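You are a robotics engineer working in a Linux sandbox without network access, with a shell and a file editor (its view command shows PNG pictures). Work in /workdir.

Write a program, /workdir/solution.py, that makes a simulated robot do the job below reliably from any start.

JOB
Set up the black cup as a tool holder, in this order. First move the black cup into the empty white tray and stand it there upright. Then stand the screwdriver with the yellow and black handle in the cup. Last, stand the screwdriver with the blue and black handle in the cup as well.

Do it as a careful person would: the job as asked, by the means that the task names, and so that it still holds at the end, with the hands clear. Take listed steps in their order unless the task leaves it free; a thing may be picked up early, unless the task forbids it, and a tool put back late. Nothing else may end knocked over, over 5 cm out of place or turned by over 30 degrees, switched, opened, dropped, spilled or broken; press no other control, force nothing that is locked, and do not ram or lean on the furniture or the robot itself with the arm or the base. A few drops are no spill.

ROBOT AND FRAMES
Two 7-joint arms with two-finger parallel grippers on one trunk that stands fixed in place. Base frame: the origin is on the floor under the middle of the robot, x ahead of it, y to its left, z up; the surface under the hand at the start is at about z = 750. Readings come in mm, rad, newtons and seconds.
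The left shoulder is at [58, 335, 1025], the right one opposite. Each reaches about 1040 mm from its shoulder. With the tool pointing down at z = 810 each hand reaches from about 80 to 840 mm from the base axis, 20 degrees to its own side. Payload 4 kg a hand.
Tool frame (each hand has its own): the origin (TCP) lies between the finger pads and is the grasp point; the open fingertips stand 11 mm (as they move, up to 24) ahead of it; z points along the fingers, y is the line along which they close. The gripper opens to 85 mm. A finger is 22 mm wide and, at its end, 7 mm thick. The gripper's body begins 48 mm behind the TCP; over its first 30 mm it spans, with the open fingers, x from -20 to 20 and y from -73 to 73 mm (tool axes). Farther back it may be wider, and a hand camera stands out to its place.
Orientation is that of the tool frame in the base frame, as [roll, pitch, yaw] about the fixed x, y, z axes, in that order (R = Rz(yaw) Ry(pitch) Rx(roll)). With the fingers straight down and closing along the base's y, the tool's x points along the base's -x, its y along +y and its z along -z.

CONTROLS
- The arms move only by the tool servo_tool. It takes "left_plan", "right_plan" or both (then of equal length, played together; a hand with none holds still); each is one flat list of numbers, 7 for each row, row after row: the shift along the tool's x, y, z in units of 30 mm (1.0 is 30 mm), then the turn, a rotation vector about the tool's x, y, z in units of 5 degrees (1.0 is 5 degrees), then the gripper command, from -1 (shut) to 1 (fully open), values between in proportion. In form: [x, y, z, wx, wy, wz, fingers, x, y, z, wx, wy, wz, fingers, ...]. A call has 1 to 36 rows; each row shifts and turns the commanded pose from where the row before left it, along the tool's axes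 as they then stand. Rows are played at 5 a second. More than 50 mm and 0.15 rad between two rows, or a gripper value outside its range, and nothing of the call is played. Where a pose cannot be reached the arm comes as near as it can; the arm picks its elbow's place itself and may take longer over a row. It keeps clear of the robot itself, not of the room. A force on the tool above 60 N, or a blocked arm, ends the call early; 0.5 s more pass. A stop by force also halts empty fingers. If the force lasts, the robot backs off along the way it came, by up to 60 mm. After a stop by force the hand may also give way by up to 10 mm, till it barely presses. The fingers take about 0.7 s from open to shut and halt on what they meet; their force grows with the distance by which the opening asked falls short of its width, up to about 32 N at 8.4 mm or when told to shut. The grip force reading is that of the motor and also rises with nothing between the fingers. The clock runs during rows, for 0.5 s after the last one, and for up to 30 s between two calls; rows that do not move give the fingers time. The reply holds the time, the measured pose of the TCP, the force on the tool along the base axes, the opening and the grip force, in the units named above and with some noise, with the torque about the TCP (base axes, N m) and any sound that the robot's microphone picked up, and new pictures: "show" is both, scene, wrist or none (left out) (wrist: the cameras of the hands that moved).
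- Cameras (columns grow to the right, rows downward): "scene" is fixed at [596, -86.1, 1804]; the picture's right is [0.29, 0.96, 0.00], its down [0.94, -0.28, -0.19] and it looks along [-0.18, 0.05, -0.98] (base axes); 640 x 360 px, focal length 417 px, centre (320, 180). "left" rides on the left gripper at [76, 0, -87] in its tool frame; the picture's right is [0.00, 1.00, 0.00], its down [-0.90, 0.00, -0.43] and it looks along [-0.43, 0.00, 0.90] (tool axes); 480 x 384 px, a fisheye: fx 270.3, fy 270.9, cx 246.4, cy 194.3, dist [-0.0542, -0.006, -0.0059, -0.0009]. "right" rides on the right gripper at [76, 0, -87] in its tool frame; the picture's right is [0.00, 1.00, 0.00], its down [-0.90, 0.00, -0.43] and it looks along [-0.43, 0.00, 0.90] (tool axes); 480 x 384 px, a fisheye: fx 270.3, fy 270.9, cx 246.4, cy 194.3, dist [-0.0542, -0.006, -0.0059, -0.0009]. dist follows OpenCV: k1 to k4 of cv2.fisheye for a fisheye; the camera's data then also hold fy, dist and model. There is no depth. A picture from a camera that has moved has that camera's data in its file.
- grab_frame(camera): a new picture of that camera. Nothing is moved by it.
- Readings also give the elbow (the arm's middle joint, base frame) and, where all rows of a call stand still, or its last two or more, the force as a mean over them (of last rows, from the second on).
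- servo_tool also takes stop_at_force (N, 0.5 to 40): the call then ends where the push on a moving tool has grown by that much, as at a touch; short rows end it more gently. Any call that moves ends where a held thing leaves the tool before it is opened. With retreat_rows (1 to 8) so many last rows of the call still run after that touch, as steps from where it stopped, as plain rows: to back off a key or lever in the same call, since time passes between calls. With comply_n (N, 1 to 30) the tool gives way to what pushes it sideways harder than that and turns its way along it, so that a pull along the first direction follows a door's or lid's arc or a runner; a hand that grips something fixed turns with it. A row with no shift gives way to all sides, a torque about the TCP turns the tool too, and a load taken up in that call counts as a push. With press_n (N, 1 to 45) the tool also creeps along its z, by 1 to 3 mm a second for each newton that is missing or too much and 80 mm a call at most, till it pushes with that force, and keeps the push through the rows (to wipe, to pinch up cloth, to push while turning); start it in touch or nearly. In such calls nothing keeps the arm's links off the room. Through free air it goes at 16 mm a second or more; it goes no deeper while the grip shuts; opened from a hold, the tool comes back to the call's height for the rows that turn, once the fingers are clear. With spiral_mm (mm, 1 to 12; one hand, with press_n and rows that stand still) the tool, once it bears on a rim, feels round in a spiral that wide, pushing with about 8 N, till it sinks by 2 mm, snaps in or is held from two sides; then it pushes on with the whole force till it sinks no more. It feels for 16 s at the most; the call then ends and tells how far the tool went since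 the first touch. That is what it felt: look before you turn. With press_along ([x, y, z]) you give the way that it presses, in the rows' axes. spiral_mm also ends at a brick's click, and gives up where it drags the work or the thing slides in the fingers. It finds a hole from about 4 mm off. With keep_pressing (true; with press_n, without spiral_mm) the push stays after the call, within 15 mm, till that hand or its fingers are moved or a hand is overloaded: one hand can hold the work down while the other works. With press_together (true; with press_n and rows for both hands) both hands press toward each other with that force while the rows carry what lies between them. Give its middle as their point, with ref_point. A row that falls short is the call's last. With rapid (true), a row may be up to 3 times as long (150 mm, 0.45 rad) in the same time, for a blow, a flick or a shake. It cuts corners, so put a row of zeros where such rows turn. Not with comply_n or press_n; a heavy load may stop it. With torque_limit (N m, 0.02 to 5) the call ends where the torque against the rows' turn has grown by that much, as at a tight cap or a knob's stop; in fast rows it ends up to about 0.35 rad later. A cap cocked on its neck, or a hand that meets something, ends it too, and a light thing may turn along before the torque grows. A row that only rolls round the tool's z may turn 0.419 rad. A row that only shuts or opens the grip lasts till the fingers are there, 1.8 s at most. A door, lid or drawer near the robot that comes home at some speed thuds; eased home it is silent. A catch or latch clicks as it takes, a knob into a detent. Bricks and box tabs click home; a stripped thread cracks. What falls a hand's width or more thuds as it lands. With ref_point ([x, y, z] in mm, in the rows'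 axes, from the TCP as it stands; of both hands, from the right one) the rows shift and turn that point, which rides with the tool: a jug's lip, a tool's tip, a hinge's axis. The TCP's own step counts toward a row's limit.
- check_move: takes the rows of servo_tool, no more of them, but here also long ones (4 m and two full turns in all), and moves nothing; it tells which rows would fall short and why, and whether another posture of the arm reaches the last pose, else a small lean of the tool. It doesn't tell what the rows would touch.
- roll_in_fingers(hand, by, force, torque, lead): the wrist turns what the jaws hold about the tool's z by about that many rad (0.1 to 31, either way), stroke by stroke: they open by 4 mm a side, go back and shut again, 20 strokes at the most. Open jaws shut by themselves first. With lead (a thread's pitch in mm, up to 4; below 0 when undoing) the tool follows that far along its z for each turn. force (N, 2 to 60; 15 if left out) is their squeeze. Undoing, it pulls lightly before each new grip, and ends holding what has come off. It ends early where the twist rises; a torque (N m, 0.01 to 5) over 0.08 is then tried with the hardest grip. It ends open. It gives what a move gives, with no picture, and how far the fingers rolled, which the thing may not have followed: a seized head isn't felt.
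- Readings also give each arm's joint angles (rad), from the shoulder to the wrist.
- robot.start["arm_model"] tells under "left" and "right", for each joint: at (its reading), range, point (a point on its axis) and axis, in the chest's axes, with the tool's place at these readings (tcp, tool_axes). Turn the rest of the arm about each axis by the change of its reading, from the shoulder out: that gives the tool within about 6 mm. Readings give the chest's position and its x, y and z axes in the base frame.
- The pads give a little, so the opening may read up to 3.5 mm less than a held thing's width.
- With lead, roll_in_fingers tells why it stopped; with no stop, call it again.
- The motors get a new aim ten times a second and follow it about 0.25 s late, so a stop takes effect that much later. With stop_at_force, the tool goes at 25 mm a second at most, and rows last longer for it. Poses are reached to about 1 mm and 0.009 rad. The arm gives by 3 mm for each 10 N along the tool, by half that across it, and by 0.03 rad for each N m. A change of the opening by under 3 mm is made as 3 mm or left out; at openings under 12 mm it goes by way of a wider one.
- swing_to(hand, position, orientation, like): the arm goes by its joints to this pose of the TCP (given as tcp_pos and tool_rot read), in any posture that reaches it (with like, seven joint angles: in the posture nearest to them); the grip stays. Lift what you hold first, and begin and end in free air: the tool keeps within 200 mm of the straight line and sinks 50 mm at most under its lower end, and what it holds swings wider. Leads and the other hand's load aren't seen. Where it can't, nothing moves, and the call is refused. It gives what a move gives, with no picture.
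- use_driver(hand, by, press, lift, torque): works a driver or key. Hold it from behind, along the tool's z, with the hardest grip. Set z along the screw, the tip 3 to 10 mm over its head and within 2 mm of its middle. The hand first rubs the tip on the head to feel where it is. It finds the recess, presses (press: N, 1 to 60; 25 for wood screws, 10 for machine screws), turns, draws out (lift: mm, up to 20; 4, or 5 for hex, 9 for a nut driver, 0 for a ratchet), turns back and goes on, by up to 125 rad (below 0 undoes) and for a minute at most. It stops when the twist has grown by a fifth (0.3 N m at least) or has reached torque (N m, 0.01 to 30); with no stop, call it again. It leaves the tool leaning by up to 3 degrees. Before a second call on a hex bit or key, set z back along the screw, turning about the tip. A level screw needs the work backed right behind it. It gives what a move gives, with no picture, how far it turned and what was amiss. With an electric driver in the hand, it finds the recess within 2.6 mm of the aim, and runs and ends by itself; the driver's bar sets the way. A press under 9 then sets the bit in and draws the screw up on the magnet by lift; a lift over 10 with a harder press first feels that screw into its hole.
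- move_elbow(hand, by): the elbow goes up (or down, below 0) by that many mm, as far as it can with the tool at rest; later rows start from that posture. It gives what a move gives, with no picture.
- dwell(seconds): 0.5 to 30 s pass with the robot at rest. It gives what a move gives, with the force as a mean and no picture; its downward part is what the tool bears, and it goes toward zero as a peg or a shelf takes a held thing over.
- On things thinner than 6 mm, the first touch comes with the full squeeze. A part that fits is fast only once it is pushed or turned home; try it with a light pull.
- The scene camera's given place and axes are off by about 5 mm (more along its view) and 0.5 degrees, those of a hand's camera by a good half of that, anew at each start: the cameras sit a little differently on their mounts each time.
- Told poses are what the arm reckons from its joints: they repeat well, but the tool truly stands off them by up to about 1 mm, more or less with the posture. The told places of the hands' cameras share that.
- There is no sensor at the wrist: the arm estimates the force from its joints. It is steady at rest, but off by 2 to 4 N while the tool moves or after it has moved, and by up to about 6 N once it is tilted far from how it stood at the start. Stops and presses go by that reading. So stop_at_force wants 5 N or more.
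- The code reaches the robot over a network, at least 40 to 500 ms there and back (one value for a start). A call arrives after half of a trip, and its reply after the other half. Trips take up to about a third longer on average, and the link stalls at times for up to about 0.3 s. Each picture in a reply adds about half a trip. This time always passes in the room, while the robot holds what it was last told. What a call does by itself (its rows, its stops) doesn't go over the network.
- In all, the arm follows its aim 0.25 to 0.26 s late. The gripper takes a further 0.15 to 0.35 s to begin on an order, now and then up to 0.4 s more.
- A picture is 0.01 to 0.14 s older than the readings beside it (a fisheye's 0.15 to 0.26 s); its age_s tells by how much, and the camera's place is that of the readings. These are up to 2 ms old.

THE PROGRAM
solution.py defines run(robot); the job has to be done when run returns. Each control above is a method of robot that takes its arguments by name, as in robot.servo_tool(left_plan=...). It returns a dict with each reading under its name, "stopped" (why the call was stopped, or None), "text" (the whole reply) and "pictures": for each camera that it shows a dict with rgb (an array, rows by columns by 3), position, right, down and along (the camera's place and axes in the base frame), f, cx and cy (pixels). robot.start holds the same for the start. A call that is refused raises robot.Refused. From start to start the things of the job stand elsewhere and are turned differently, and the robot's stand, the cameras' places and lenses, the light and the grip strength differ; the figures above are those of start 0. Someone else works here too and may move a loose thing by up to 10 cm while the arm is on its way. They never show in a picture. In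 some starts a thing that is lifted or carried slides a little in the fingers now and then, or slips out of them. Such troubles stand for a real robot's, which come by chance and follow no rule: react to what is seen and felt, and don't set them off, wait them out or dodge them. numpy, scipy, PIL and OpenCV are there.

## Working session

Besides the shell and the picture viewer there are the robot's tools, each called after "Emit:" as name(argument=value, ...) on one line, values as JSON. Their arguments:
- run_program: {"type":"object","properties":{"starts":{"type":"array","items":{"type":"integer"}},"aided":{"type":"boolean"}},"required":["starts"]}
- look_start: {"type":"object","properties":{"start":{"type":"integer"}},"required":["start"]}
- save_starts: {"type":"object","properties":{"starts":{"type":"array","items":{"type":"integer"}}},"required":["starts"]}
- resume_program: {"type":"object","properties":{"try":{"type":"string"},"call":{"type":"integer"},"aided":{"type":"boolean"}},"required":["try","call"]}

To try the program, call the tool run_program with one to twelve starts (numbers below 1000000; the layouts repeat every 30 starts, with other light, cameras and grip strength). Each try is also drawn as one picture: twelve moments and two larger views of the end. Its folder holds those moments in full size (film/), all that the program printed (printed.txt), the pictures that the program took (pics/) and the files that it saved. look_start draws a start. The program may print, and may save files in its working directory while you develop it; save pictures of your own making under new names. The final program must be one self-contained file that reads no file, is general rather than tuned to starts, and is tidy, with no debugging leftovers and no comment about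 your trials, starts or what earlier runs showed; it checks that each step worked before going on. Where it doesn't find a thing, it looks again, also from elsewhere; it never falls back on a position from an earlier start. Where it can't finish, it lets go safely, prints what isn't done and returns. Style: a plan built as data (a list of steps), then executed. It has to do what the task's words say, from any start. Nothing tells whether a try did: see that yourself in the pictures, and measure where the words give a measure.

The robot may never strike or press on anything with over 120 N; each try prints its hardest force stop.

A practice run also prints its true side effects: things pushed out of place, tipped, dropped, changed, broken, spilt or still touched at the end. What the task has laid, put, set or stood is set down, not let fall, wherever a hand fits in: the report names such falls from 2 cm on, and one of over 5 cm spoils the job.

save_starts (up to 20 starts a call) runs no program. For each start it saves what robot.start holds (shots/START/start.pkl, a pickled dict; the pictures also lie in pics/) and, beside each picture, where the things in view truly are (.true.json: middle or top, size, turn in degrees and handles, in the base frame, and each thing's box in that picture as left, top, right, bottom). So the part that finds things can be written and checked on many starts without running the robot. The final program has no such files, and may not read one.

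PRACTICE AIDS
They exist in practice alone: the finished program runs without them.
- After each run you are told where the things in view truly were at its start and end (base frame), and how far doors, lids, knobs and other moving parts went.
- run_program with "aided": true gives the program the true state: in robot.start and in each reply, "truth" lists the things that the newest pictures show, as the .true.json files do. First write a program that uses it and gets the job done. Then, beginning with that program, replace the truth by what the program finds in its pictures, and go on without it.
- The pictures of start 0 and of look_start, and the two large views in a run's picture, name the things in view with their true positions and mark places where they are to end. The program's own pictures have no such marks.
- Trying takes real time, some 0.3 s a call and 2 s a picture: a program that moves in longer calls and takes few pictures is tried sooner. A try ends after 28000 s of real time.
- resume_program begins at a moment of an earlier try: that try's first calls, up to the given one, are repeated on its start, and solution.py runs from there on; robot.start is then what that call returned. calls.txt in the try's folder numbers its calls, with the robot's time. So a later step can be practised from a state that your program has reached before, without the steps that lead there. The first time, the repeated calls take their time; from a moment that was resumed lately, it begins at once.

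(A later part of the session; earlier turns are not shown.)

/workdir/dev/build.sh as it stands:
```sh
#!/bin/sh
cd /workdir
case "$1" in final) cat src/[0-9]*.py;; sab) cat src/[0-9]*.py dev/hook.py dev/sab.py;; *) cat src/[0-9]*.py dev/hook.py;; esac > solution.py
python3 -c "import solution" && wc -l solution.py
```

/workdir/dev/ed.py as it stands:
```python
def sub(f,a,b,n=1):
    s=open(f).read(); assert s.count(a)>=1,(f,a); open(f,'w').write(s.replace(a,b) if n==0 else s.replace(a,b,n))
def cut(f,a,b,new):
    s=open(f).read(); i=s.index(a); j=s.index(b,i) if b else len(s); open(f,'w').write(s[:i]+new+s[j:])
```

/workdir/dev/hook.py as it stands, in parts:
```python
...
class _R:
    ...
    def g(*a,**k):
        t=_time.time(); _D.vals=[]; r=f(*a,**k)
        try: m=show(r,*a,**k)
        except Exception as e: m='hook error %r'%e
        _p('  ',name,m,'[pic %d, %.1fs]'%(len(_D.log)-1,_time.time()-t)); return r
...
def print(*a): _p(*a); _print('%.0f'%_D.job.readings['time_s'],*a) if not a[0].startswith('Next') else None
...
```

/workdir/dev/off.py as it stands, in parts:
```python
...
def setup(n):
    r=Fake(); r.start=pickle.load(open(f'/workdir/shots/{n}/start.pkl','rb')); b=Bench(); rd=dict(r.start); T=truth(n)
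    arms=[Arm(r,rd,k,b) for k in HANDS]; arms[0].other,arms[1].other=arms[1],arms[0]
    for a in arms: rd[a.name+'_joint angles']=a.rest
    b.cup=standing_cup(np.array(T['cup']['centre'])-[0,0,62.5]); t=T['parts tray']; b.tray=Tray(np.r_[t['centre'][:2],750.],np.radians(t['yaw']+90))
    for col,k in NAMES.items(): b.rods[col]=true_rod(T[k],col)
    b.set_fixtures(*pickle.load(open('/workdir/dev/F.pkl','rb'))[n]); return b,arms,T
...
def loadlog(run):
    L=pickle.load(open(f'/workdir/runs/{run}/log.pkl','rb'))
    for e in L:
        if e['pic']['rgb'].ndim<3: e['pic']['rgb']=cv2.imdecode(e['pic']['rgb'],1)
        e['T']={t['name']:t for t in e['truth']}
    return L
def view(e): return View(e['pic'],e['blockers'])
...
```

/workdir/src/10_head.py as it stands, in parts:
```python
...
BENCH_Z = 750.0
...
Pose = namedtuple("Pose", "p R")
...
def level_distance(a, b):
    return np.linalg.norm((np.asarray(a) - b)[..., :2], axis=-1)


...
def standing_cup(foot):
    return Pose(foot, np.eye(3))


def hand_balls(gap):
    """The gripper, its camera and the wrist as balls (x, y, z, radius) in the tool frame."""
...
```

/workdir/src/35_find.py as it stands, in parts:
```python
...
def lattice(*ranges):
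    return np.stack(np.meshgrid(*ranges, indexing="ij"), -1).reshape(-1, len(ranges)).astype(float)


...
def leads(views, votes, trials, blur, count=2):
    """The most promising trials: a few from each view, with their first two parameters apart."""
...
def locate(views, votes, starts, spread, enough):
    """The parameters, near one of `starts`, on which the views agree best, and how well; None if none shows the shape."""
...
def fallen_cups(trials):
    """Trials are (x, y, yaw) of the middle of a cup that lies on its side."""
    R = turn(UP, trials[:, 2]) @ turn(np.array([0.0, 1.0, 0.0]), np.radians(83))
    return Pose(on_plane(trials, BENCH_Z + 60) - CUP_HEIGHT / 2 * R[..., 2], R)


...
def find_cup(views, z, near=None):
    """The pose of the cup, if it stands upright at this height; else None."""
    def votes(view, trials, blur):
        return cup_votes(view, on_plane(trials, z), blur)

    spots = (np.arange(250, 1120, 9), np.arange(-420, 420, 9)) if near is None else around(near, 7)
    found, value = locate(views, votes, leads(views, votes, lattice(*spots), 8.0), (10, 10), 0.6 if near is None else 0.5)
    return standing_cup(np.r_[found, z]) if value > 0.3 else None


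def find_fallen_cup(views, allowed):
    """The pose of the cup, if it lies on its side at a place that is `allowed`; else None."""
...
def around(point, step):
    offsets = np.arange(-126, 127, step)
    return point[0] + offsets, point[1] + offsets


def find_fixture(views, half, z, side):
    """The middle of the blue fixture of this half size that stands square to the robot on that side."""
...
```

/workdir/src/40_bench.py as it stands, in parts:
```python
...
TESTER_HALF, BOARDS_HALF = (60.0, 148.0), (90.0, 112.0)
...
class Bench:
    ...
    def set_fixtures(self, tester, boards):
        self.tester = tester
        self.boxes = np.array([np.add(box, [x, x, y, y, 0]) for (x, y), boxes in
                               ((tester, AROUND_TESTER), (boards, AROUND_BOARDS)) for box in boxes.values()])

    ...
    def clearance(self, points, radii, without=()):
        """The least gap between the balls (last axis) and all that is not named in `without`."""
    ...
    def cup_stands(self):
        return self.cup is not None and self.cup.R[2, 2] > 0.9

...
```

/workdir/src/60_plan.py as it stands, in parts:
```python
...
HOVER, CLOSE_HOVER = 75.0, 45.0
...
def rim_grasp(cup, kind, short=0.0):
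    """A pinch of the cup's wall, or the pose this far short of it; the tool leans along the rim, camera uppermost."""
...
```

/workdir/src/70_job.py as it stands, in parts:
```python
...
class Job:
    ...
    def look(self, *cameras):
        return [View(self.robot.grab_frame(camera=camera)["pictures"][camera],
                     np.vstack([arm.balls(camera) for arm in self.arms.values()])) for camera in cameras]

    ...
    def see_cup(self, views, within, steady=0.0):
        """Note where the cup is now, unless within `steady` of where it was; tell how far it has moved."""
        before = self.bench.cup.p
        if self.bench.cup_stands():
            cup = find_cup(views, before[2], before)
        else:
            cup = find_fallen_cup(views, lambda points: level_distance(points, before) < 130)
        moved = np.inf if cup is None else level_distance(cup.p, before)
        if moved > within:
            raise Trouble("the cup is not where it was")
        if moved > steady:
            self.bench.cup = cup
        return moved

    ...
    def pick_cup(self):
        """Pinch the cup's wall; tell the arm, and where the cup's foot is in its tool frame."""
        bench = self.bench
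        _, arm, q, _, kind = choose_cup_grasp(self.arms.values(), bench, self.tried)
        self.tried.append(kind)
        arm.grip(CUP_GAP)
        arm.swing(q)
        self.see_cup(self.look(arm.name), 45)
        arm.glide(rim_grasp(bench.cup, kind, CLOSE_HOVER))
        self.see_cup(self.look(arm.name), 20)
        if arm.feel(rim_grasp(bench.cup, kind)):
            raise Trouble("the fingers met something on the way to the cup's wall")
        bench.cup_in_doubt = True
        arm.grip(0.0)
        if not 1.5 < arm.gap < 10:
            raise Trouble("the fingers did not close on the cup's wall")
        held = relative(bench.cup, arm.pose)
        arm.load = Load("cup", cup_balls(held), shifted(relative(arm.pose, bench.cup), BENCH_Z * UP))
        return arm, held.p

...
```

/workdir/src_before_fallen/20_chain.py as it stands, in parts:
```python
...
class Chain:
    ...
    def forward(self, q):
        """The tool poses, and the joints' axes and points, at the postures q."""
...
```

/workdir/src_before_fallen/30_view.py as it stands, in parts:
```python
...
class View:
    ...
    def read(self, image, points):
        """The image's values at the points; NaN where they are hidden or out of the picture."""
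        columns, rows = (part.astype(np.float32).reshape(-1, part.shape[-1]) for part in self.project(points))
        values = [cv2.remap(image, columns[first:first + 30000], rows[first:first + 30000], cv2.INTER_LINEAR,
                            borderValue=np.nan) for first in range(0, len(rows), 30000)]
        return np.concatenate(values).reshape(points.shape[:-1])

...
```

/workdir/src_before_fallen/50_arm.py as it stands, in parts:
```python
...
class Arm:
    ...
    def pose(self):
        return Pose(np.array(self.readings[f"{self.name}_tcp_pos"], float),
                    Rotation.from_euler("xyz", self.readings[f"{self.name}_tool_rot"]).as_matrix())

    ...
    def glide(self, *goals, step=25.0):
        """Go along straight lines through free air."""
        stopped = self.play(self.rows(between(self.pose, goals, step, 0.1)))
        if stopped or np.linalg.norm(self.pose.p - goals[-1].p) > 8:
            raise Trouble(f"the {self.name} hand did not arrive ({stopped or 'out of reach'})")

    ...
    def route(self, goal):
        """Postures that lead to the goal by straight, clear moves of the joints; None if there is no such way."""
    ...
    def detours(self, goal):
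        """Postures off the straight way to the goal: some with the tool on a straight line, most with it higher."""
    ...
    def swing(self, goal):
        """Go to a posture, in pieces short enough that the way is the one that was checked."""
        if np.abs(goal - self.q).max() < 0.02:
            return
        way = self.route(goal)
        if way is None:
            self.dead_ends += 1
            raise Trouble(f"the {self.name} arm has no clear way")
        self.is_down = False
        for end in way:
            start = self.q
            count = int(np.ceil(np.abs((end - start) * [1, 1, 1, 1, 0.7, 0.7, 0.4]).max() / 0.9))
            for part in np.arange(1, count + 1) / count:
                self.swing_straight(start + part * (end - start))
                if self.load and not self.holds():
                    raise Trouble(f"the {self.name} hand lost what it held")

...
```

Emit:
run_program(starts=[90,92,93,95], aided=true)

```text
start 90: the program ran to its end; ended at 3024 s after 661 calls; force stops 0; side effects: black cup tipped; picture: runs/024_start90/film.png
truly, at the start (base frame, mm): cup middle [669.0, -11.0, 813.0], turned -175.0 degrees; parts tray middle [435.0, 6.0, 765.0], turned 73.0 degrees; cross screwdriver middle [506.0, 297.0, 765.0], turned -37.0 degrees; flat screwdriver middle [491.0, -217.0, 765.0], turned 7.0 degrees; tester hood middle [673.0, -265.0, 837.0], turned to -0.0 degrees (shut 0.0, open 92.0)
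truly, at the end (base frame, mm): cup middle [590.0, -55.0, 809.0], turned -159.0 degrees; parts tray middle [434.0, 6.0, 765.0], turned 73.0 degrees; cross screwdriver middle [506.0, 297.0, 765.0], turned -37.0 degrees; flat screwdriver middle [491.0, -217.0, 765.0], turned 7.0 degrees
truly, parts that move: tester hood turns from 0 (shut) to 92 (open) degrees: -0 at the start, -0 to -0 on the way, -0 at the end; test button slides from 0 (shut) to 3 (open) mm: -0 at the start, -0 to -0 on the way, -0 at the end; tool drawer slides from 0 (shut) to 380 (open) mm: 0 at the start, 0 to 0 on the way, 0 at the end; inspect button slides from 0 (shut) to 3 (open) mm: -0 at the start, -0 to -0 on the way, -0 at the end; read code button slides from 0 (shut) to 3 (open) mm: -0 at the start, -0 to -0 on the way, -0 at the end; calibrate button slides from 0 (shut) to 3 (open) mm: -0 at the start, -0 to -0 on the way, -0 at the end; blue bar lamp switch turns from -35 (shut) to 35 (open) degrees: 35 at the start, 35 to 35 on the way, 35 at the end; ring light dial turns from -100 (shut) to 100 (open) degrees: 100 at the start, 100 to 100 on the way, 100 at the end
87 Trouble: the right arm was stopped (stopped (right hand): the held thing left the tool; the commanded pose is now the measured one).
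257 Trouble: the cup is not where it was.
421 Trouble: the cup is not where it was.
583 Trouble: the cup is not where it was.
738 Trouble: the cup is not where it was.
900 Trouble: the cup is not where it was.
1069 Trouble: the cup is not where it was.
1237 Trouble: the fingers did not close on the cup's wall.
1401 Trouble: the cup is not where it was.
1566 Trouble: the cup is not where it was.
1749 Trouble: the cup is not where it was.
1922 Trouble: the cup is not where it was.
2089 Trouble: the cup is not where it was.
2253 Trouble: the cup is not where it was.
2408 Trouble: the cup is not where it was.
2574 Trouble: the cup is not where it was.
2737 Trouble: the cup is not where it was.
2902 Trouble: the cup is not where it was.
3024 Not done: stand the black cup in the white tray; stand the yellow and black screwdriver in the cup; stand the blue and black screwdriver in the cup.

start 92: the program ran to its end; ended at 280 s after 83 calls; force stops 0; side effects: black cup tipped; picture: runs/024_start92/film.png
truly, at the start (base frame, mm): cup middle [769.0, -21.0, 813.0], turned -39.0 degrees; parts tray middle [411.0, 0.0, 765.0], turned -90.0 degrees; cross screwdriver middle [429.0, 316.0, 765.0], turned 122.0 degrees; flat screwdriver middle [439.0, -196.0, 765.0], turned -40.0 degrees; power board middle [626.0, 182.0, 781.0], turned -90.0 degrees; power board middle [626.0, 255.0, 781.0], turned -92.0 degrees; plug-in relay middle [644.0, 244.0, 771.0], turned -92.0 degrees; power board middle [626.0, 328.0, 781.0], turned -89.0 degrees; board tray middle [626.0, 255.0, 761.0], turned -90.0 degrees; plug-in relay middle [644.0, 318.0, 771.0], turned -89.0 degrees
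truly, at the end (base frame, mm): cup middle [629.0, 33.0, 810.0], turned 49.0 degrees; parts tray middle [411.0, 0.0, 765.0], turned -90.0 degrees; cross screwdriver middle [429.0, 316.0, 765.0], turned 122.0 degrees; flat screwdriver middle [439.0, -196.0, 765.0], turned -40.0 degrees; power board middle [626.0, 182.0, 781.0], turned -90.0 degrees; plug-in relay middle [644.0, 244.0, 771.0], turned -92.0 degrees; power board middle [626.0, 255.0, 781.0], turned -92.0 degrees; board tray middle [626.0, 255.0, 761.0], turned -90.0 degrees; plug-in relay middle [644.0, 318.0, 771.0], turned -89.0 degrees; power board middle [626.0, 328.0, 781.0], turned -89.0 degrees; plug-in relay middle [811.0, 260.0, 759.0], turned -90.0 degrees; inspect button middle [672.0, 440.0, 808.0], slid to -0.0 (shut 0.0, open 3.0); calibration plate middle [911.0, 260.0, 757.0], turned -90.0 degrees; tester hood middle [673.0, -265.0, 837.0], turned to -0.0 degrees (shut 0.0, open 92.0); read code button middle [672.0, 505.0, 808.0], slid to -0.0 (shut 0.0, open 3.0)
truly, parts that move: tester hood turns from 0 (shut) to 92 (open) degrees: -0 at the start, -0 to -0 on the way, -0 at the end; inspect button slides from 0 (shut) to 3 (open) mm: -0 at the start, -0 to -0 on the way, -0 at the end; test button slides from 0 (shut) to 3 (open) mm: -0 at the start, -0 to -0 on the way, -0 at the end; tool drawer slides from 0 (shut) to 380 (open) mm: 0 at the start, 0 to 0 on the way, 0 at the end; read code button slides from 0 (shut) to 3 (open) mm: -0 at the start, -0 to -0 on the way, -0 at the end; calibrate button slides from 0 (shut) to 3 (open) mm: -0 at the start, -0 to -0 on the way, -0 at the end; blue bar lamp switch turns from -35 (shut) to 35 (open) degrees: 35 at the start, 35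 to 35 on the way, 35 at the end
92 Trouble: sabotage.
254 Trouble: the cup is not where it was.
255 Trouble: the right arm has no clear way.
257 Trouble: the right arm has no clear way.
258 Trouble: the right arm has no clear way.
260 Trouble: the right arm has no clear way.
262 Trouble: the right arm has no clear way.
263 Trouble: the right arm has no clear way.
264 Trouble: the right arm has no clear way.
266 Trouble: the right arm has no clear way.
267 Trouble: the right arm has no clear way.
269 Trouble: the right arm has no clear way.
270 Trouble: the right arm has no clear way.
272 Trouble: the right arm has no clear way.
274 Trouble: the right arm has no clear way.
275 Trouble: the right arm has no clear way.
277 Trouble: the right arm has no clear way.
278 Trouble: the right arm has no clear way.
280 Trouble: the right arm has no clear way.
280 Not done: stand the black cup in the white tray; stand the yellow and black screwdriver in the cup; stand the blue and black screwdriver in the cup.

start 93: the program ran to its end; ended at 1373 s after 410 calls; force stops 0; side effects: black cup tipped; picture: runs/024_start93/film.png
truly, at the start (base frame, mm): cup middle [941.0, -18.0, 813.0], turned 159.0 degrees; parts tray middle [523.0, -28.0, 765.0], turned -77.0 degrees; cross screwdriver middle [510.0, 310.0, 765.0], turned 124.0 degrees; flat screwdriver middle [581.0, -336.0, 765.0], turned 0.0 degrees
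truly, at the end (base frame, mm): cup middle [800.0, -16.0, 810.0], turned -138.0 degrees; parts tray middle [523.0, -28.0, 765.0], turned -77.0 degrees; cross screwdriver middle [510.0, 310.0, 765.0], turned 124.0 degrees; flat screwdriver middle [581.0, -336.0, 765.0], turned 0.0 degrees
truly, parts that move: tester hood turns from 0 (shut) to 92 (open) degrees: -0 at the start, -0 to -0 on the way, -0 at the end; test button slides from 0 (shut) to 3 (open) mm: -0 at the start, -0 to -0 on the way, -0 at the end; back belt switch turns from -50 (shut) to 50 (open) degrees: 0 at the start, 0 to 0 on the way, 0 at the end; belt speed dial turns from -90 (shut) to 90 (open) degrees: 0 at the start, 0 to 0 on the way, 0 at the end; inspect button slides from 0 (shut) to 3 (open) mm: -0 at the start, -0 to -0 on the way, -0 at the end; tool drawer slides from 0 (shut) to 380 (open) mm: 0 at the start, 0 to 0 on the way, 0 at the end; read code button slides from 0 (shut) to 3 (open) mm: -0 at the start, -0 to -0 on the way, -0 at the end; calibrate button slides from 0 (shut) to 3 (open) mm: -0 at the start, -0 to -0 on the way, -0 at the end
97 Trouble: sabotage.
187 Trouble: the cup is not where it was.
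261 Trouble: the cup is not where it was.
348 Trouble: the cup is not where it was.
395 Trouble: the cup is not where it was.
446 Trouble: the cup is not where it was.
491 Trouble: the cup is not where it was.
577 Trouble: the cup is not where it was.
649 Trouble: the cup is not where it was.
693 Trouble: the cup is not where it was.
781 Trouble: the cup is not where it was.
831 Trouble: the cup is not where it was.
924 Trouble: the cup is not where it was.
971 Trouble: the cup is not where it was.
1065 Trouble: the cup is not where it was.
1159 Trouble: the cup is not where it was.
1249 Trouble: the cup is not where it was.
1342 Trouble: the cup is not where it was.
1373 Not done: stand the black cup in the white tray; stand the yellow and black screwdriver in the cup; stand the blue and black screwdriver in the cup.

start 95: the program ran to its end; ended at 1733 s after 453 calls; force stops 0; side effects: black cup tipped; picture: runs/024_start95/film.png
truly, at the start (base frame, mm): cup middle [737.0, -115.0, 813.0], turned 124.0 degrees; parts tray middle [492.0, -88.0, 765.0], turned -177.0 degrees; cross screwdriver middle [546.0, 330.0, 765.0], turned 82.0 degrees; flat screwdriver middle [554.0, -350.0, 765.0], turned -127.0 degrees; tester hood middle [773.0, -315.0, 837.0], turned to -0.0 degrees (shut 0.0, open 92.0)
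truly, at the end (base frame, mm): cup middle [836.0, 18.0, 810.0], turned 99.0 degrees; parts tray middle [492.0, -88.0, 765.0], turned -177.0 degrees; cross screwdriver middle [546.0, 330.0, 765.0], turned 82.0 degrees; flat screwdriver middle [554.0, -350.0, 765.0], turned -127.0 degrees
truly, parts that move: tester hood turns from 0 (shut) to 92 (open) degrees: -0 at the start, -0 to -0 on the way, -0 at the end; inspect button slides from 0 (shut) to 3 (open) mm: -0 at the start, -0 to -0 on the way, -0 at the end; test button slides from 0 (shut) to 3 (open) mm: -0 at the start, -0 to -0 on the way, -0 at the end; tool drawer slides from 0 (shut) to 380 (open) mm: 0 at the start, 0 to 0 on the way, 0 at the end; read code button slides from 0 (shut) to 3 (open) mm: -0 at the start, -0 to -0 on the way, -0 at the end; calibrate button slides from 0 (shut) to 3 (open) mm: -0 at the start, -0 to -0 on the way, -0 at the end; blue bar lamp switch turns from -35 (shut) to 35 (open) degrees: 35 at the start, 35 to 35 on the way, 35 at the end; ring light dial turns from -100 (shut) to 100 (open) degrees: 100 at the start, 100 to 100 on the way, 100 at the end
96 Trouble: sabotage.
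264 Trouble: the cup is not where it was.
440 Trouble: the cup is not where it was.
615 Trouble: the cup is not where it was.
690 Trouble: the cup is not where it was.
847 Trouble: the cup is not where it was.
902 Trouble: the cup is not where it was.
954 Trouble: the cup is not where it was.
1005 Trouble: the cup is not where it was.
1055 Trouble: the cup is not where it was.
1109 Trouble: the cup is not where it was.
1161 Trouble: the cup is not where it was.
1209 Trouble: the cup is not where it was.
1257 Trouble: the cup is not where it was.
1417 Trouble: the cup is not where it was.
1588 Trouble: the cup is not where it was.
1644 Trouble: the cup is not where it was.
1702 Trouble: the cup is not where it was.
1733 Not done: stand the black cup in the white tray; stand the yellow and black screwdriver in the cup; stand the blue and black screwdriver in the cup.
```

```bash
cd /workdir; for s in 90 92 93 95; do echo == $s; grep -v "find_tray\|find_standing\|find_lying\|find_cup None" runs/024_start$s/log.txt | sed -n '8,30p' | sed 's/  */ /g' | cut -c1-150; done
```

```text
== 90
 49.4 choose_cup_grasp right [240. 0.] c0.3 [pic 3, 4.7s]
 70.8 find_cup [671.7 -10.7 750. ] err [2.7 0.3] v0.73 [pic 4, 0.1s]
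 72.9 find_cup [673. -11.2 750. ] err [ 4. -0.2] v0.71 [pic 5, 0.1s]
 72.9 #19 servo_tool right [642. -64.2 869.3] gap 44.1 F [-1.1, 0.6, 0.8] 
 82.7 #22 swing_to right [641.9 -64.6 948.3] gap 0.0 F [-1.0, 0.0, 1.1] stopped (right hand): the held thing left the tool; the commanded pose 
 87.0 Trouble: the right arm was stopped (stopped (right hand): the held thing left the tool; the commanded pose is now the measured one).
 88.5 let_go right [641.9 -64.6 948.3] cup
 88.5 TRUTH cup [586.0, -54.0, 810.0] yaw -141.0 tilt 83
 223.8 find_fallen_cup [592.3 -56.5 810. ] err [ 6.3 -2.5] v0.65 yaw -105 [pic 14, 34.3s]
 223.8 Next: stand the black cup in the white tray.
 223.8 choose_cup_grasp right [210. 0.] c0.7 [pic 14, 1.5s]
 257.1 find_fallen_cup [619. -72. 810.] err [ 33. -18.] v0.83 yaw -157 [pic 15, 0.3s]
 257.1 Trouble: the cup is not where it was.
 382.8 find_fallen_cup [588. -54.6 810. ] err [ 2. -0.6] v0.64 yaw -106 [pic 24, 21.9s]
 382.8 Next: stand the black cup in the white tray.
 382.8 choose_cup_grasp right [225. 15.] c0.7 [pic 24, 0.8s]
 420.7 find_fallen_cup [600. -25.9 810. ] err [14. 28.1] v0.67 yaw 58 [pic 25, 0.2s]
 420.7 Trouble: the cup is not where it was.
 545.5 find_fallen_cup [588.2 -54.8 810. ] err [ 2.2 -0.8] v0.71 yaw -106 [pic 34, 20.2s]
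 545.5 Next: stand the black cup in the white tray.
 545.5 choose_cup_grasp right [195. 0.] c0.8 [pic 34, 0.7s]
 582.9 find_fallen_cup [580.1 -89.1 810. ] err [ -5.9 -35.1] v0.61 yaw 36 [pic 35, 0.3s]
 582.9 Trouble: the cup is not where it was.
== 92
 45.1 choose_cup_grasp right [255. 15.] c0.6 [pic 3, 5.5s]
 66.9 find_cup [769.7 -24.3 750. ] err [ 0.7 -3.3] v0.77 [pic 4, 0.1s]
 69.0 find_cup [768.6 -25. 750. ] err [-0.4 -4. ] v0.78 [pic 5, 0.1s]
 69.0 #19 servo_tool right [749.3 -84.5 868.9] gap 44.1 F [0.1, -1.2, -2.3] 
 72.0 TRUTH cup [768.0, -25.0, 813.0] yaw -39.0 tilt 0
 83.7 #24 servo_tool right [610.2 87.6 874.8] gap 4.8 F [1.5, -0.8, -0.5] stopped in row 18 (right hand): the force on the tool changed by as mu 
 88.1 SABOTAGE topple [679.3 -1.8 802.4] [-0.7 0.7 0.1]
 88.1 TRUTH cup [629.0, 33.0, 810.0] yaw 49.0 tilt 83
 92.5 Trouble: sabotage.
 214.5 find_fallen_cup [627.3 35.3 810. ] err [-1.7 2.3] v0.68 yaw 139 [pic 14, 34.5s]
 214.5 Next: stand the black cup in the white tray.
 214.5 choose_cup_grasp right [210. 15.] c0.9 [pic 14, 2.5s]
 252.6 find_fallen_cup [618.1 42.2 810. ] err [-10.9 9.2] v0.79 yaw 141 [pic 15, 0.3s]
 254.0 find_fallen_cup [626.6 2.4 810. ] err [ -2.4 -30.6] v0.59 yaw -155 [pic 16, 0.3s]
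 254.0 Trouble: the cup is not where it was.
 255.4 Trouble: the right arm has no clear way.
 256.9 Trouble: the right arm has no clear way.
 258.4 Trouble: the right arm has no clear way.
 260.0 Trouble: the right arm has no clear way.
 261.6 Trouble: the right arm has no clear way.
 263.0 Trouble: the right arm has no clear way.
 264.5 Trouble: the right arm has no clear way.
 266.0 Trouble: the right arm has no clear way.
== 93
 47.3 choose_cup_grasp right [270. 48.] c2.3 [pic 3, 3.6s]
 68.3 find_cup [940.4 -20.3 750. ] err [-0.6 -2.3] v0.80 [pic 4, 0.1s]
 70.6 find_cup [936.2 -20.9 750. ] err [-4.8 -2.9] v0.79 [pic 5, 0.1s]
 70.6 #19 servo_tool right [928.6 -82.9 878.3] gap 44.4 F [-0.7, 3.0, 1.4] 
 73.5 TRUTH cup [935.0, -21.0, 813.0] yaw 165.0 tilt 0
 87.8 #24 servo_tool right [776.5 41.5 868.9] gap 5.6 F [0.0, 3.0, 0.8] stopped in row 18 (right hand): the force on the tool changed by as mu 
 92.3 SABOTAGE topple [824.8 -75.2 802.4] [-0.6 0.8 0.1]
 92.3 TRUTH cup [800.0, -16.0, 810.0] yaw -138.0 tilt 83
 97.2 Trouble: sabotage.
 108.4 find_cup [712.9 80.8 750. ] err [-87.1 96.8] v0.32 [pic 8, 1.0s]
 163.0 find_cup [728.2 76.8 750. ] err [-71.8 92.8] v0.31 [pic 11, 3.2s]
 163.0 Next: stand the black cup in the white tray.
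 163.0 choose_cup_grasp left [255. 15.] c0.5 [pic 11, 1.7s]
 186.9 find_cup [798. -11.3 750. ] err [-2. 4.7] v0.46 [pic 12, 0.1s]
 186.9 Trouble: the cup is not where it was.
 197.6 find_cup [708.7 72.4 750. ] err [-91.3 88.4] v0.32 [pic 15, 2.3s]
 235.5 find_cup [348.6 -29.4 750. ] err [-451.4 -13.4] v0.31 [pic 17, 3.5s]
 235.5 Next: stand the black cup in the white tray.
 235.5 choose_cup_grasp left [60. 0.] c0.2 [pic 17, 5.7s]
 261.2 Trouble: the cup is not where it was.
 270.5 find_cup [710. 77.8 750. ] err [-90. 93.8] v0.36 [pic 21, 1.0s]
 324.7 find_cup [728. 76.7 750. ] err [-72. 92.7] v0.35 [pic 24, 2.8s]
 324.7 Next: stand the black cup in the white tray.
== 95
 45.7 choose_cup_grasp right [105. 15.] c0.4 [pic 3, 4.5s]
 66.4 find_cup [ 735. -111.9 750. ] err [-2. 3.1] v0.75 [pic 4, 0.1s]
 67.9 find_cup [ 735.4 -111.9 750. ] err [-1.6 3.1] v0.72 [pic 5, 0.1s]
 67.9 #19 servo_tool right [716.8 -52.6 869.1] gap 43.9 F [-0.1, 0.9, 1.0] 
 87.0 #24 servo_tool right [808.8 -29.6 877.1] gap 5.3 F [3.2, -1.7, 1.1] stopped in row 18 (right hand): the force on the tool changed by as mu 
 91.6 SABOTAGE topple [896.4 39. 802.4] [-0.8 -0.5 0.1]
 91.6 TRUTH cup [836.0, 18.0, 810.0] yaw 99.0 tilt 83
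 96.3 Trouble: sabotage.
 109.8 find_cup [735.9 -56.4 750. ] err [-100.1 -74.4] v0.33 [pic 8, 1.0s]
 222.7 find_fallen_cup [836.5 19.5 810. ] err [0.5 1.5] v0.66 yaw -148 [pic 14, 33.5s]
 222.7 Next: stand the black cup in the white tray.
 222.7 choose_cup_grasp right [135. 0.] c0.6 [pic 14, 2.1s]
 263.6 find_fallen_cup [802.7 -6. 810. ] err [-33.3 -24. ] v0.55 yaw -164 [pic 15, 0.5s]
 263.6 Trouble: the cup is not where it was.
 279.6 find_cup [738.4 -54.9 750. ] err [-97.6 -72.9] v0.31 [pic 18, 0.9s]
 296.9 find_cup [739.2 -54.5 750. ] err [-96.8 -72.5] v0.32 [pic 19, 1.2s]
 394.0 find_fallen_cup [833. 16. 810.] err [-3. -2.] v0.76 yaw -149 [pic 24, 16.9s]
 394.0 Next: stand the black cup in the white tray.
 394.0 choose_cup_grasp right [120. 0.] c0.6 [pic 24, 1.4s]
 437.8 find_fallen_cup [802.1 -1.3 810. ] err [-33.9 -19.3] v0.61 yaw -138 [pic 25, 0.3s]
 439.5 find_fallen_cup [800.1 10.5 810. ] err [-35.9 -7.5] v0.72 yaw -127 [pic 26, 0.3s]
 439.5 Trouble: the cup is not where it was.
 458.5 find_cup [737.2 -56.1 750. ] err [-98.8 -74.1] v0.34 [pic 29, 0.7s]
```

```bash
cd /workdir && python3 - <<'E'
import glob,re,numpy as np
good=[];bad=[]
for f in sorted(glob.glob('runs/*/log.txt')):
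    L=open(f).read().split('\n'); tilt=0
    for i,l in enumerate(L):
        m=re.search(r'TRUTH cup.*tilt (\d+)',l)
        if m: tilt=int(m.group(1))
        m=re.search(r'find_cup (.*) v([\d.]+)',l)
        if m and i+1<len(L) and 'find_tray' in L[i+1] and ' cup ' not in L[i+1]:
            v=float(m.group(2)); (good if tilt<8 else bad if tilt>60 else []).append((v,f[5:16],l[:70]))
print(len(good),np.percentile([g[0] for g in good],[0,1,2,5,10,50])); [print(g) for g in sorted(good)[:22]]
print(len(bad),np.percentile([g[0] for g in bad],[50,90,99,100])); [print(g) for g in sorted(bad)[-5:]]
E
cat > /tmp/f3.py <<'E'
exec(open('/workdir/dev/off.py').read())
L=loadlog('024_start92'); e=L[16]; b,arms,T=setup(2)
rd=arms[0].readings; rd.update(e['rd']); vs=[view(x) for x in L[6:15]]
b.set_fixtures(find_fixture(vs, TESTER_HALF, BENCH_Z + 35, -1), find_fixture(vs, BOARDS_HALF, BENCH_Z + 18, 1))
b.cup=Pose(*(p[0] for p in fallen_cups(np.array([[618.1,42.2,np.radians(141)]]))))
a=arms[1]; np.set_printoptions(precision=2); print(a.q,a.rest,a.pose, a.clearance(a.q[None],hand_balls(44)))
d=a.detours(a.rest); print(len(d),np.sort(a.clearance(d,hand_balls(44))).round()); print(a.route(a.rest))
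q=np.linspace(a.q,a.rest,17); print(a.clearance(q,hand_balls(44)).round(), a.chain.forward(q)[0].p.round())
E
OMP_NUM_THREADS=1 python3 /tmp/f3.py
```

```text
1188 [0.56 0.62 0.64 0.67 0.7  0.8 ]
(0.56, '017_start61', '  42.6    find_cup [990.3 -95.6 750. ] err [-0.7  2.4] v0.56 [pic 3, 4')
(0.57, '017_start61', '  27.1    find_cup [990.3 -95.6 750. ] err [-0.7  2.4] v0.57 [pic 2, 3')
(0.58, '020_start61', '  42.0    find_cup [991.9 -96.  750. ] err [0.9 2. ] v0.58 [pic 3, 0.8')
(0.59, '012_start19', ' 337.0    find_cup [ 427.8 -115.   750. ] err [ -4.2 -13. ] v0.59 [pic')
(0.6, '012_start19', ' 315.9    find_cup [ 427.6 -115.4  750. ] err [ -4.4 -13.4] v0.60 [pic')
(0.6, '020_start61', '  27.1    find_cup [991.9 -96.  750. ] err [0.9 2. ] v0.60 [pic 2, 0.5')
(0.61, '017_start61', ' 635.3    find_cup [488.7 132.7 750. ] err [ -2.3 -11.3] v0.61 [pic 72')
(0.61, '018_start75', ' 736.7    find_cup [309.8  37.2 750. ] err [-0.2  2.2] v0.61 [pic 94, ')
(0.61, '019_start61', '  45.7    find_cup [990.9 -96.1 750. ] err [-0.1  1.9] v0.61 [pic 3, 4')
(0.61, '020_start82', '  44.8    find_cup [ 893.1 -227.2  750. ] err [7.1 6.8] v0.61 [pic 3, ')
(0.62, '013_start22', ' 384.8    find_cup [435.8 -86.5 750. ] err [ 5.8 -5.5] v0.62 [pic 49, ')
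(0.62, '013_start28', ' 429.3    find_cup [504.2  77.  750. ] err [-2.8 -3. ] v0.62 [pic 50, ')
(0.62, '015_start47', '  28.9    find_cup [ 918.7 -167.2  750. ] err [-4.3 -0.2] v0.62 [pic 2')
(0.62, '016_start54', ' 266.0    find_cup [577.6 146.4 750. ] err [ 5.6 -5.6] v0.62 [pic 38, ')
(0.62, '018_start89', ' 706.7    find_cup [416.7  35.  750. ] err [-0.3 -4. ] v0.62 [pic 64, ')
(0.62, '019_start61', '  27.3    find_cup [990.9 -96.1 750. ] err [-0.1  1.9] v0.62 [pic 2, 1')
(0.62, '020_start47', '  28.8    find_cup [ 918.3 -167.4  750. ] err [-4.7 -0.4] v0.62 [pic 2')
(0.63, '011_start18', ' 447.2    find_cup [648.6  60.6 750. ] err [ 2.6 -6.4] v0.63 [pic 80, ')
(0.63, '015_start16', ' 389.1    find_cup [599.  -50.8 750. ] err [9.  0.2] v0.63 [pic 44, 1.')
(0.63, '015_start49', ' 303.4    find_cup [433.7 -98.9 750. ] err [-1.3  4.1] v0.63 [pic 38, ')
(0.63, '020_start82', '  29.2    find_cup [ 893.1 -227.2  750. ] err [7.1 6.8] v0.63 [pic 2, ')
(0.64, '013_start32', ' 313.2    find_cup [410.  -12.7 750. ] err [ -3.  -13.7] v0.64 [pic 43')
1128 [0.21 0.29 0.37 0.41]
(0.39, '024_start95', '1234.5    find_cup [738.3 -55.7 750. ] err [-97.7 -73.7] v0.39 [pic 91')
(0.39, '024_start95', '1673.8    find_cup [736.8 -57.  750. ] err [-99.2 -75. ] v0.39 [pic 12')
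(0.39, '024_start95', '1733.3    find_cup [738.7 -54.  750. ] err [-97.3 -72. ] v0.39 [pic 12')
(0.4, '024_start95', '1621.5    find_cup [737.3 -55.2 750. ] err [-98.7 -73.2] v0.40 [pic 11')
(0.41, '024_start95', '1189.9    find_cup [738.2 -55.6 750. ] err [-97.8 -73.6] v0.41 [pic 86')
[ 1.31  1.23  0.26  1.11  1.13  1.32 -0.21] [-0.7  -0.11  0.08  1.62 -0.4   1.77 -1.73] Pose(p=array([560.9, 119.9, 880. ]), R=array([[ 0.29,  0.4 ,  0.87],
       [ 0.85,  0.32, -0.42],
       [-0.45,  0.86, -0.24]])) [23.13]
68 [-39. -36. -25. -15. -13. -12.  -5.  -3.   3.   8.   8.   8.  11.  13.  17.  18.  21.  21.  23.  32.  34.  36.  38.  48.  55.  62.  69.  70.  72.  88. 103. 119. 124. 130. 131. 133. 142. 145. 147.
 151. 155. 155. 157. 159. 160. 162. 163. 168. 174. 179. 188. 195. 196. 199. 203. 205. 207. 211. 213. 213. 213. 213. 213. 213. 213. 213. 213. 213.]
None
[ 23.  -7.  27.  43.  40.  51.  77. 109. 145. 182. 196. 199. 200. 200. 213. 207. 180.] [[ 561.  120.  880.]
 [ 592.   38.  900.]
 [ 608.  -42.  918.]
 [ 611. -117.  934.]
 [ 603. -186.  949.]
 [ 585. -247.  964.]
 [ 560. -298.  979.]
 [ 531. -340.  994.]
 [ 500. -373. 1011.]
 [ 468. -398. 1028.]
 [ 436. -415. 1046.]
 [ 406. -425. 1066.]
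 [ 379. -429. 1087.]
 [ 355. -428. 1109.]
 [ 333. -424. 1132.]
 [ 316. -416. 1155.]
 [ 301. -405. 1179.]]
```

```bash
cd /workdir/src && python3 - <<'E'
import sys; sys.path.insert(0,'../dev')
from ed import sub,cut
sub('35_find.py','''    spots = (np.arange(250, 1120, 9), np.arange(-420, 420, 9)) if near is None else around(near, 7)
    found, value = locate(views, votes, leads(views, votes, lattice(*spots), 8.0), (10, 10), 0.6 if near is None else 0.5)
    return standing_cup(np.r_[found, z]) if value > 0.3 else None''','''    spots = (np.arange(250, 1120, 9), np.arange(-420, 420, 9)) if near is None else around(near, 7)
    enough, sure = (0.6, 0.46) if near is None else (0.5, 0.3)
    found, value = locate(views, votes, leads(views, votes, lattice(*spots), 8.0), (10, 10), enough)
    return standing_cup(np.r_[found, z]) if value > sure else None''')
sub('70_job.py','''        if self.bench.cup_stands():
            cup = find_cup(views, before[2], before)
        else:
            cup = find_fallen_cup(views, lambda points: level_distance(points, before) < 130)
''','''        cup = find_cup(views, before[2], before)
''')
sub('70_job.py','''        self.see_cup(self.look(arm.name), 45)
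        arm.glide(rim_grasp(bench.cup, kind, CLOSE_HOVER))
        self.see_cup(self.look(arm.name), 20)
''','''        if bench.cup_stands():
            self.see_cup(self.look(arm.name), 45)
            arm.glide(rim_grasp(bench.cup, kind, CLOSE_HOVER))
            self.see_cup(self.look(arm.name), 20)
''')
sub('50_arm.py','''            self.dead_ends += 1
''','''            self.dead_ends += 1
            self.is_down = self.pose.p[2] < BENCH_Z + 250
''')
E
cd .. && dev/build.sh; grep -n "swing_to\|servo" runs/024_start90/calls.txt | sed -n 18,30p; python3 - <<'E'
exec(open('/workdir/dev/off.py').read())
for r in('024_start90','024_start92','024_start93','024_start95'): print(loadlog(r)[6]['call'])
E
```

```text
1530 solution.py
24:24 90.8 s servo_tool
25:25 92.2 s swing_to
26:26 95.5 s swing_to
27:27 98.0 s swing_to
28:28 100.2 s servo_tool
32:32 108.2 s swing_to
33:33 112.5 s swing_to
35:35 117.6 s swing_to
36:36 121.1 s swing_to
37:37 128.7 s swing_to
38:38 132.6 s swing_to
40:40 137.3 s swing_to
41:41 141.2 s swing_to
29
33
32
33
```

Emit:
resume_program(try="024_start90", call=28, aided=true)

```text
start 90: the program ran to its end; ended at 744 s after 179 calls; force stops 0; side effects: none; picture: runs/025_start90/film.png
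truly, at the start (base frame, mm): cup middle [669.0, -11.0, 813.0], turned -175.0 degrees; parts tray middle [435.0, 6.0, 765.0], turned 73.0 degrees; cross screwdriver middle [506.0, 297.0, 765.0], turned -37.0 degrees; flat screwdriver middle [491.0, -217.0, 765.0], turned 7.0 degrees; tester hood middle [673.0, -265.0, 837.0], turned to -0.0 degrees (shut 0.0, open 92.0)
truly, at the end (base frame, mm): cup middle [432.0, 9.0, 817.0], turned 76.0 degrees; parts tray middle [434.0, 6.0, 765.0], turned 73.0 degrees; cross screwdriver middle [421.0, -29.0, 858.0], turned 74.0 degrees; flat screwdriver middle [471.0, -17.0, 864.0], turned 173.0 degrees
truly, parts that move: tester hood turns from 0 (shut) to 92 (open) degrees: -0 at the start, -0 to -0 on the way, -0 at the end; test button slides from 0 (shut) to 3 (open) mm: -0 at the start, -0 to -0 on the way, -0 at the end; tool drawer slides from 0 (shut) to 380 (open) mm: 0 at the start, 0 to 0 on the way, 0 at the end; inspect button slides from 0 (shut) to 3 (open) mm: -0 at the start, -0 to -0 on the way, -0 at the end; read code button slides from 0 (shut) to 3 (open) mm: -0 at the start, -0 to -0 on the way, -0 at the end; calibrate button slides from 0 (shut) to 3 (open) mm: -0 at the start, -0 to -0 on the way, -0 at the end; blue bar lamp switch turns from -35 (shut) to 35 (open) degrees: 35 at the start, 35 to 35 on the way, 35 at the end; ring light dial turns from -100 (shut) to 100 (open) degrees: 100 at the start, 100 to 100 on the way, 100 at the end
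306 Trouble: the cup had fallen and was first set upright on the bench.
586 Trouble: the left hand did not arrive (stopped in row 6 (left hand): the held thing left the tool; the commanded pose is now the measured one).
743 The job is done.
```

Emit:
resume_program(try="024_start93", call=31, aided=true)

```text
start 93: the program ran to its end; ended at 1193 s after 216 calls; force stops 0; side effects: none; picture: runs/026_start93/film.png
truly, at the start (base frame, mm): cup middle [941.0, -18.0, 813.0], turned 159.0 degrees; parts tray middle [523.0, -28.0, 765.0], turned -77.0 degrees; cross screwdriver middle [510.0, 310.0, 765.0], turned 124.0 degrees; flat screwdriver middle [581.0, -336.0, 765.0], turned 0.0 degrees
truly, at the end (base frame, mm): cup middle [558.0, 461.0, 813.0], turned 43.0 degrees; parts tray middle [523.0, -28.0, 765.0], turned -77.0 degrees; cross screwdriver middle [510.0, 310.0, 765.0], turned 124.0 degrees; flat screwdriver middle [581.0, -336.0, 765.0], turned 0.0 degrees
truly, parts that move: tester hood turns from 0 (shut) to 92 (open) degrees: -0 at the start, -0 to -0 on the way, -0 at the end; test button slides from 0 (shut) to 3 (open) mm: -0 at the start, -0 to -0 on the way, -0 at the end; back belt switch turns from -50 (shut) to 50 (open) degrees: 0 at the start, 0 to 0 on the way, 0 at the end; belt speed dial turns from -90 (shut) to 90 (open) degrees: 0 at the start, 0 to 0 on the way, 0 at the end; inspect button slides from 0 (shut) to 3 (open) mm: -0 at the start, -0 to -0 on the way, -0 at the end; tool drawer slides from 0 (shut) to 380 (open) mm: 0 at the start, 0 to 0 on the way, 0 at the end; read code button slides from 0 (shut) to 3 (open) mm: -0 at the start, -0 to -0 on the way, -0 at the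 end; calibrate button slides from 0 (shut) to 3 (open) mm: -0 at the start, -0 to -0 on the way, -0 at the end
320 Trouble: the cup had fallen and was first set upright on the bench.
451 Trouble: the cup is not to be seen.
599 Trouble: the cup is not to be seen.
746 Trouble: the cup is not to be seen.
893 Trouble: the cup is not to be seen.
1039 Trouble: the cup is not to be seen.
1192 Not done: stand the black cup in the white tray; stand the yellow and black screwdriver in the cup; stand the blue and black screwdriver in the cup.
```

```bash
cd /workdir/src && python3 - <<'E'
import sys; sys.path.insert(0,'../dev')
from ed import sub,cut
sub('35_find.py',"(np.arange(250, 1120, 9), np.arange(-420, 420, 9))","(np.arange(250, 1120, 9), np.arange(-520, 520, 9))")
E
cd .. && dev/build.sh && cat > /tmp/f4.py <<'E'
exec(open('/workdir/dev/off.py').read())
_l=locate; V=[0]
def locate(*a):
    r=_l(*a); V[0]=r[1]; return r
runs=sorted(glob.glob('/workdir/runs/01[3-6]*'))[int(sys.argv[1])::2]+['/workdir/runs/026_start93']; out=[]
for run in runs:
    L=loadlog(run.split('/')[-1]); idx=[i for i,e in enumerate(L) if e['cam']=='scene' and e['tag']=='survey']
    for i in idx[:1]+idx[-1:]:
        for n in (3,4):
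            r=find_cup([view(e) for e in L[i:i+n]],750.); t=L[i]['T']['cup']
            out.append((round(V[0],2),None if r is None else round(level_distance(r.p,np.array(t['centre']))),run[-11:],i,n,t['tilt']))
print(len(out)); print(sorted(out)[:6]); print(sorted(out,key=lambda o:-(o[1] or 999))[:5])
E
(OMP_NUM_THREADS=1 timeout 560 python3 /tmp/f4.py 0 > /tmp/o0 2>&1 & OMP_NUM_THREADS=1 timeout 560 python3 /tmp/f4.py 1 > /tmp/o1 2>&1; wait); cat /tmp/o0 /tmp/o1; python3 dev/brief.py 025_start90 | cut -c1-130
```

```text
1530 solution.py
84
[(np.float64(0.29), None, '026_start93', 0, 4, 83), (np.float64(0.31), None, '026_start93', 0, 3, 83), (np.float64(0.62), 8, '013_start22', 47, 3, 0), (np.float64(0.63), 4, '013_start28', 48, 3, 0), (np.float64(0.63), 9, '015_start16', 42, 3, 0), (np.float64(0.64), 4, '015_start44', 36, 3, 0)]
[(np.float64(0.31), None, '026_start93', 0, 3, 83), (np.float64(0.29), None, '026_start93', 0, 4, 83), (np.float64(0.77), 12, '013_start33', 0, 4, 0), (np.float64(0.74), 12, '014_start41', 0, 3, 0), (np.float64(0.72), 11, '013_start24', 0, 3, 0)]
84
[(np.float64(0.29), None, '026_start93', 0, 4, 83), (np.float64(0.31), None, '026_start93', 0, 3, 83), (np.float64(0.61), 8, '016_start52', 0, 4, 0), (np.float64(0.62), 4, '015_start47', 0, 3, 0), (np.float64(0.63), 4, '015_start49', 36, 3, 0), (np.float64(0.63), 7, '016_start54', 36, 3, 0)]
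[(np.float64(0.73), 0, '016_start56', 0, 4, 0), (np.float64(0.31), None, '026_start93', 0, 3, 83), (np.float64(0.29), None, '026_start93', 0, 4, 83), (np.float64(0.67), 18, '015_start51', 0, 3, 0), (np.float64(0.69), 16, '014_start38', 0, 3, 0)]
== 025_start90
 234.1 choose_cup_grasp right [225. 0.] c0.7 [pic 8, 1.6s]
 275.7 TRUTH cup [592.0, -55.0, 810.0] yaw -115.0 tilt 83
 295.1 #38 servo_tool right [ 500.8 -360.2 874.8] gap 4.5 F [-1.2, -0.8, 0.2] stopped in row 26 (right hand): the force on the too
 301.2 let_go right [ 500.8 -360.2 874.8] cup
 301.2 TRUTH cup [501.0, -298.0, 813.0] yaw 56.0 tilt 0
 305.9 Trouble: the cup had fallen and was first set upright on the bench.
 338.4 choose_cup_grasp right [60. 0.] c0.1 [pic 12, 4.2s]
 378.1 TRUTH cup [509.0, -296.0, 813.0] yaw 61.0 tilt 0
 396.2 TRUTH cup [432.0, 9.0, 817.0] yaw 76.0 tilt 0
 434.6 choose_grasp left s42 g56 b30 w1 r0 c1.9 [pic 24, 9.4s]
 513.4 TRUTH cross screwdriver [421.0, -30.0, 858.0] yaw 74.0 tilt 74
 543.9 choose_grasp left s42 g56 b20 w1 r0 c2.6 [pic 36, 11.9s]
 578.3 find_lying blue [ 387.6 -227.9 766.8] v0.83 err [2.8 2.2 1.8] 2° [pic 38, 0.3s]
 578.3 #124 servo_tool left [ 424.8 -223.4 779. ] gap 56.3 F [0.2, 1.1, 0.2] 
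 584.0 #126 servo_tool left [ 424.8 -222.9 854.8] gap 0.0 F [-0.7, 1.4, 0.7] stopped in row 6 (left hand): the held thing left the
 586.1 Trouble: the left hand did not arrive (stopped in row 6 (left hand): the held thing left the tool; the commanded pose is no
 587.6 TRUTH flat screwdriver [481.0, -170.0, 757.0] yaw -2.0 tilt 173
 623.5 choose_grasp left s42 g56 b10 w1 r0 c2.9 [pic 42, 13.1s]
 709.9 TRUTH flat screwdriver [471.0, -17.0, 864.0] yaw 173.0 tilt 91
```

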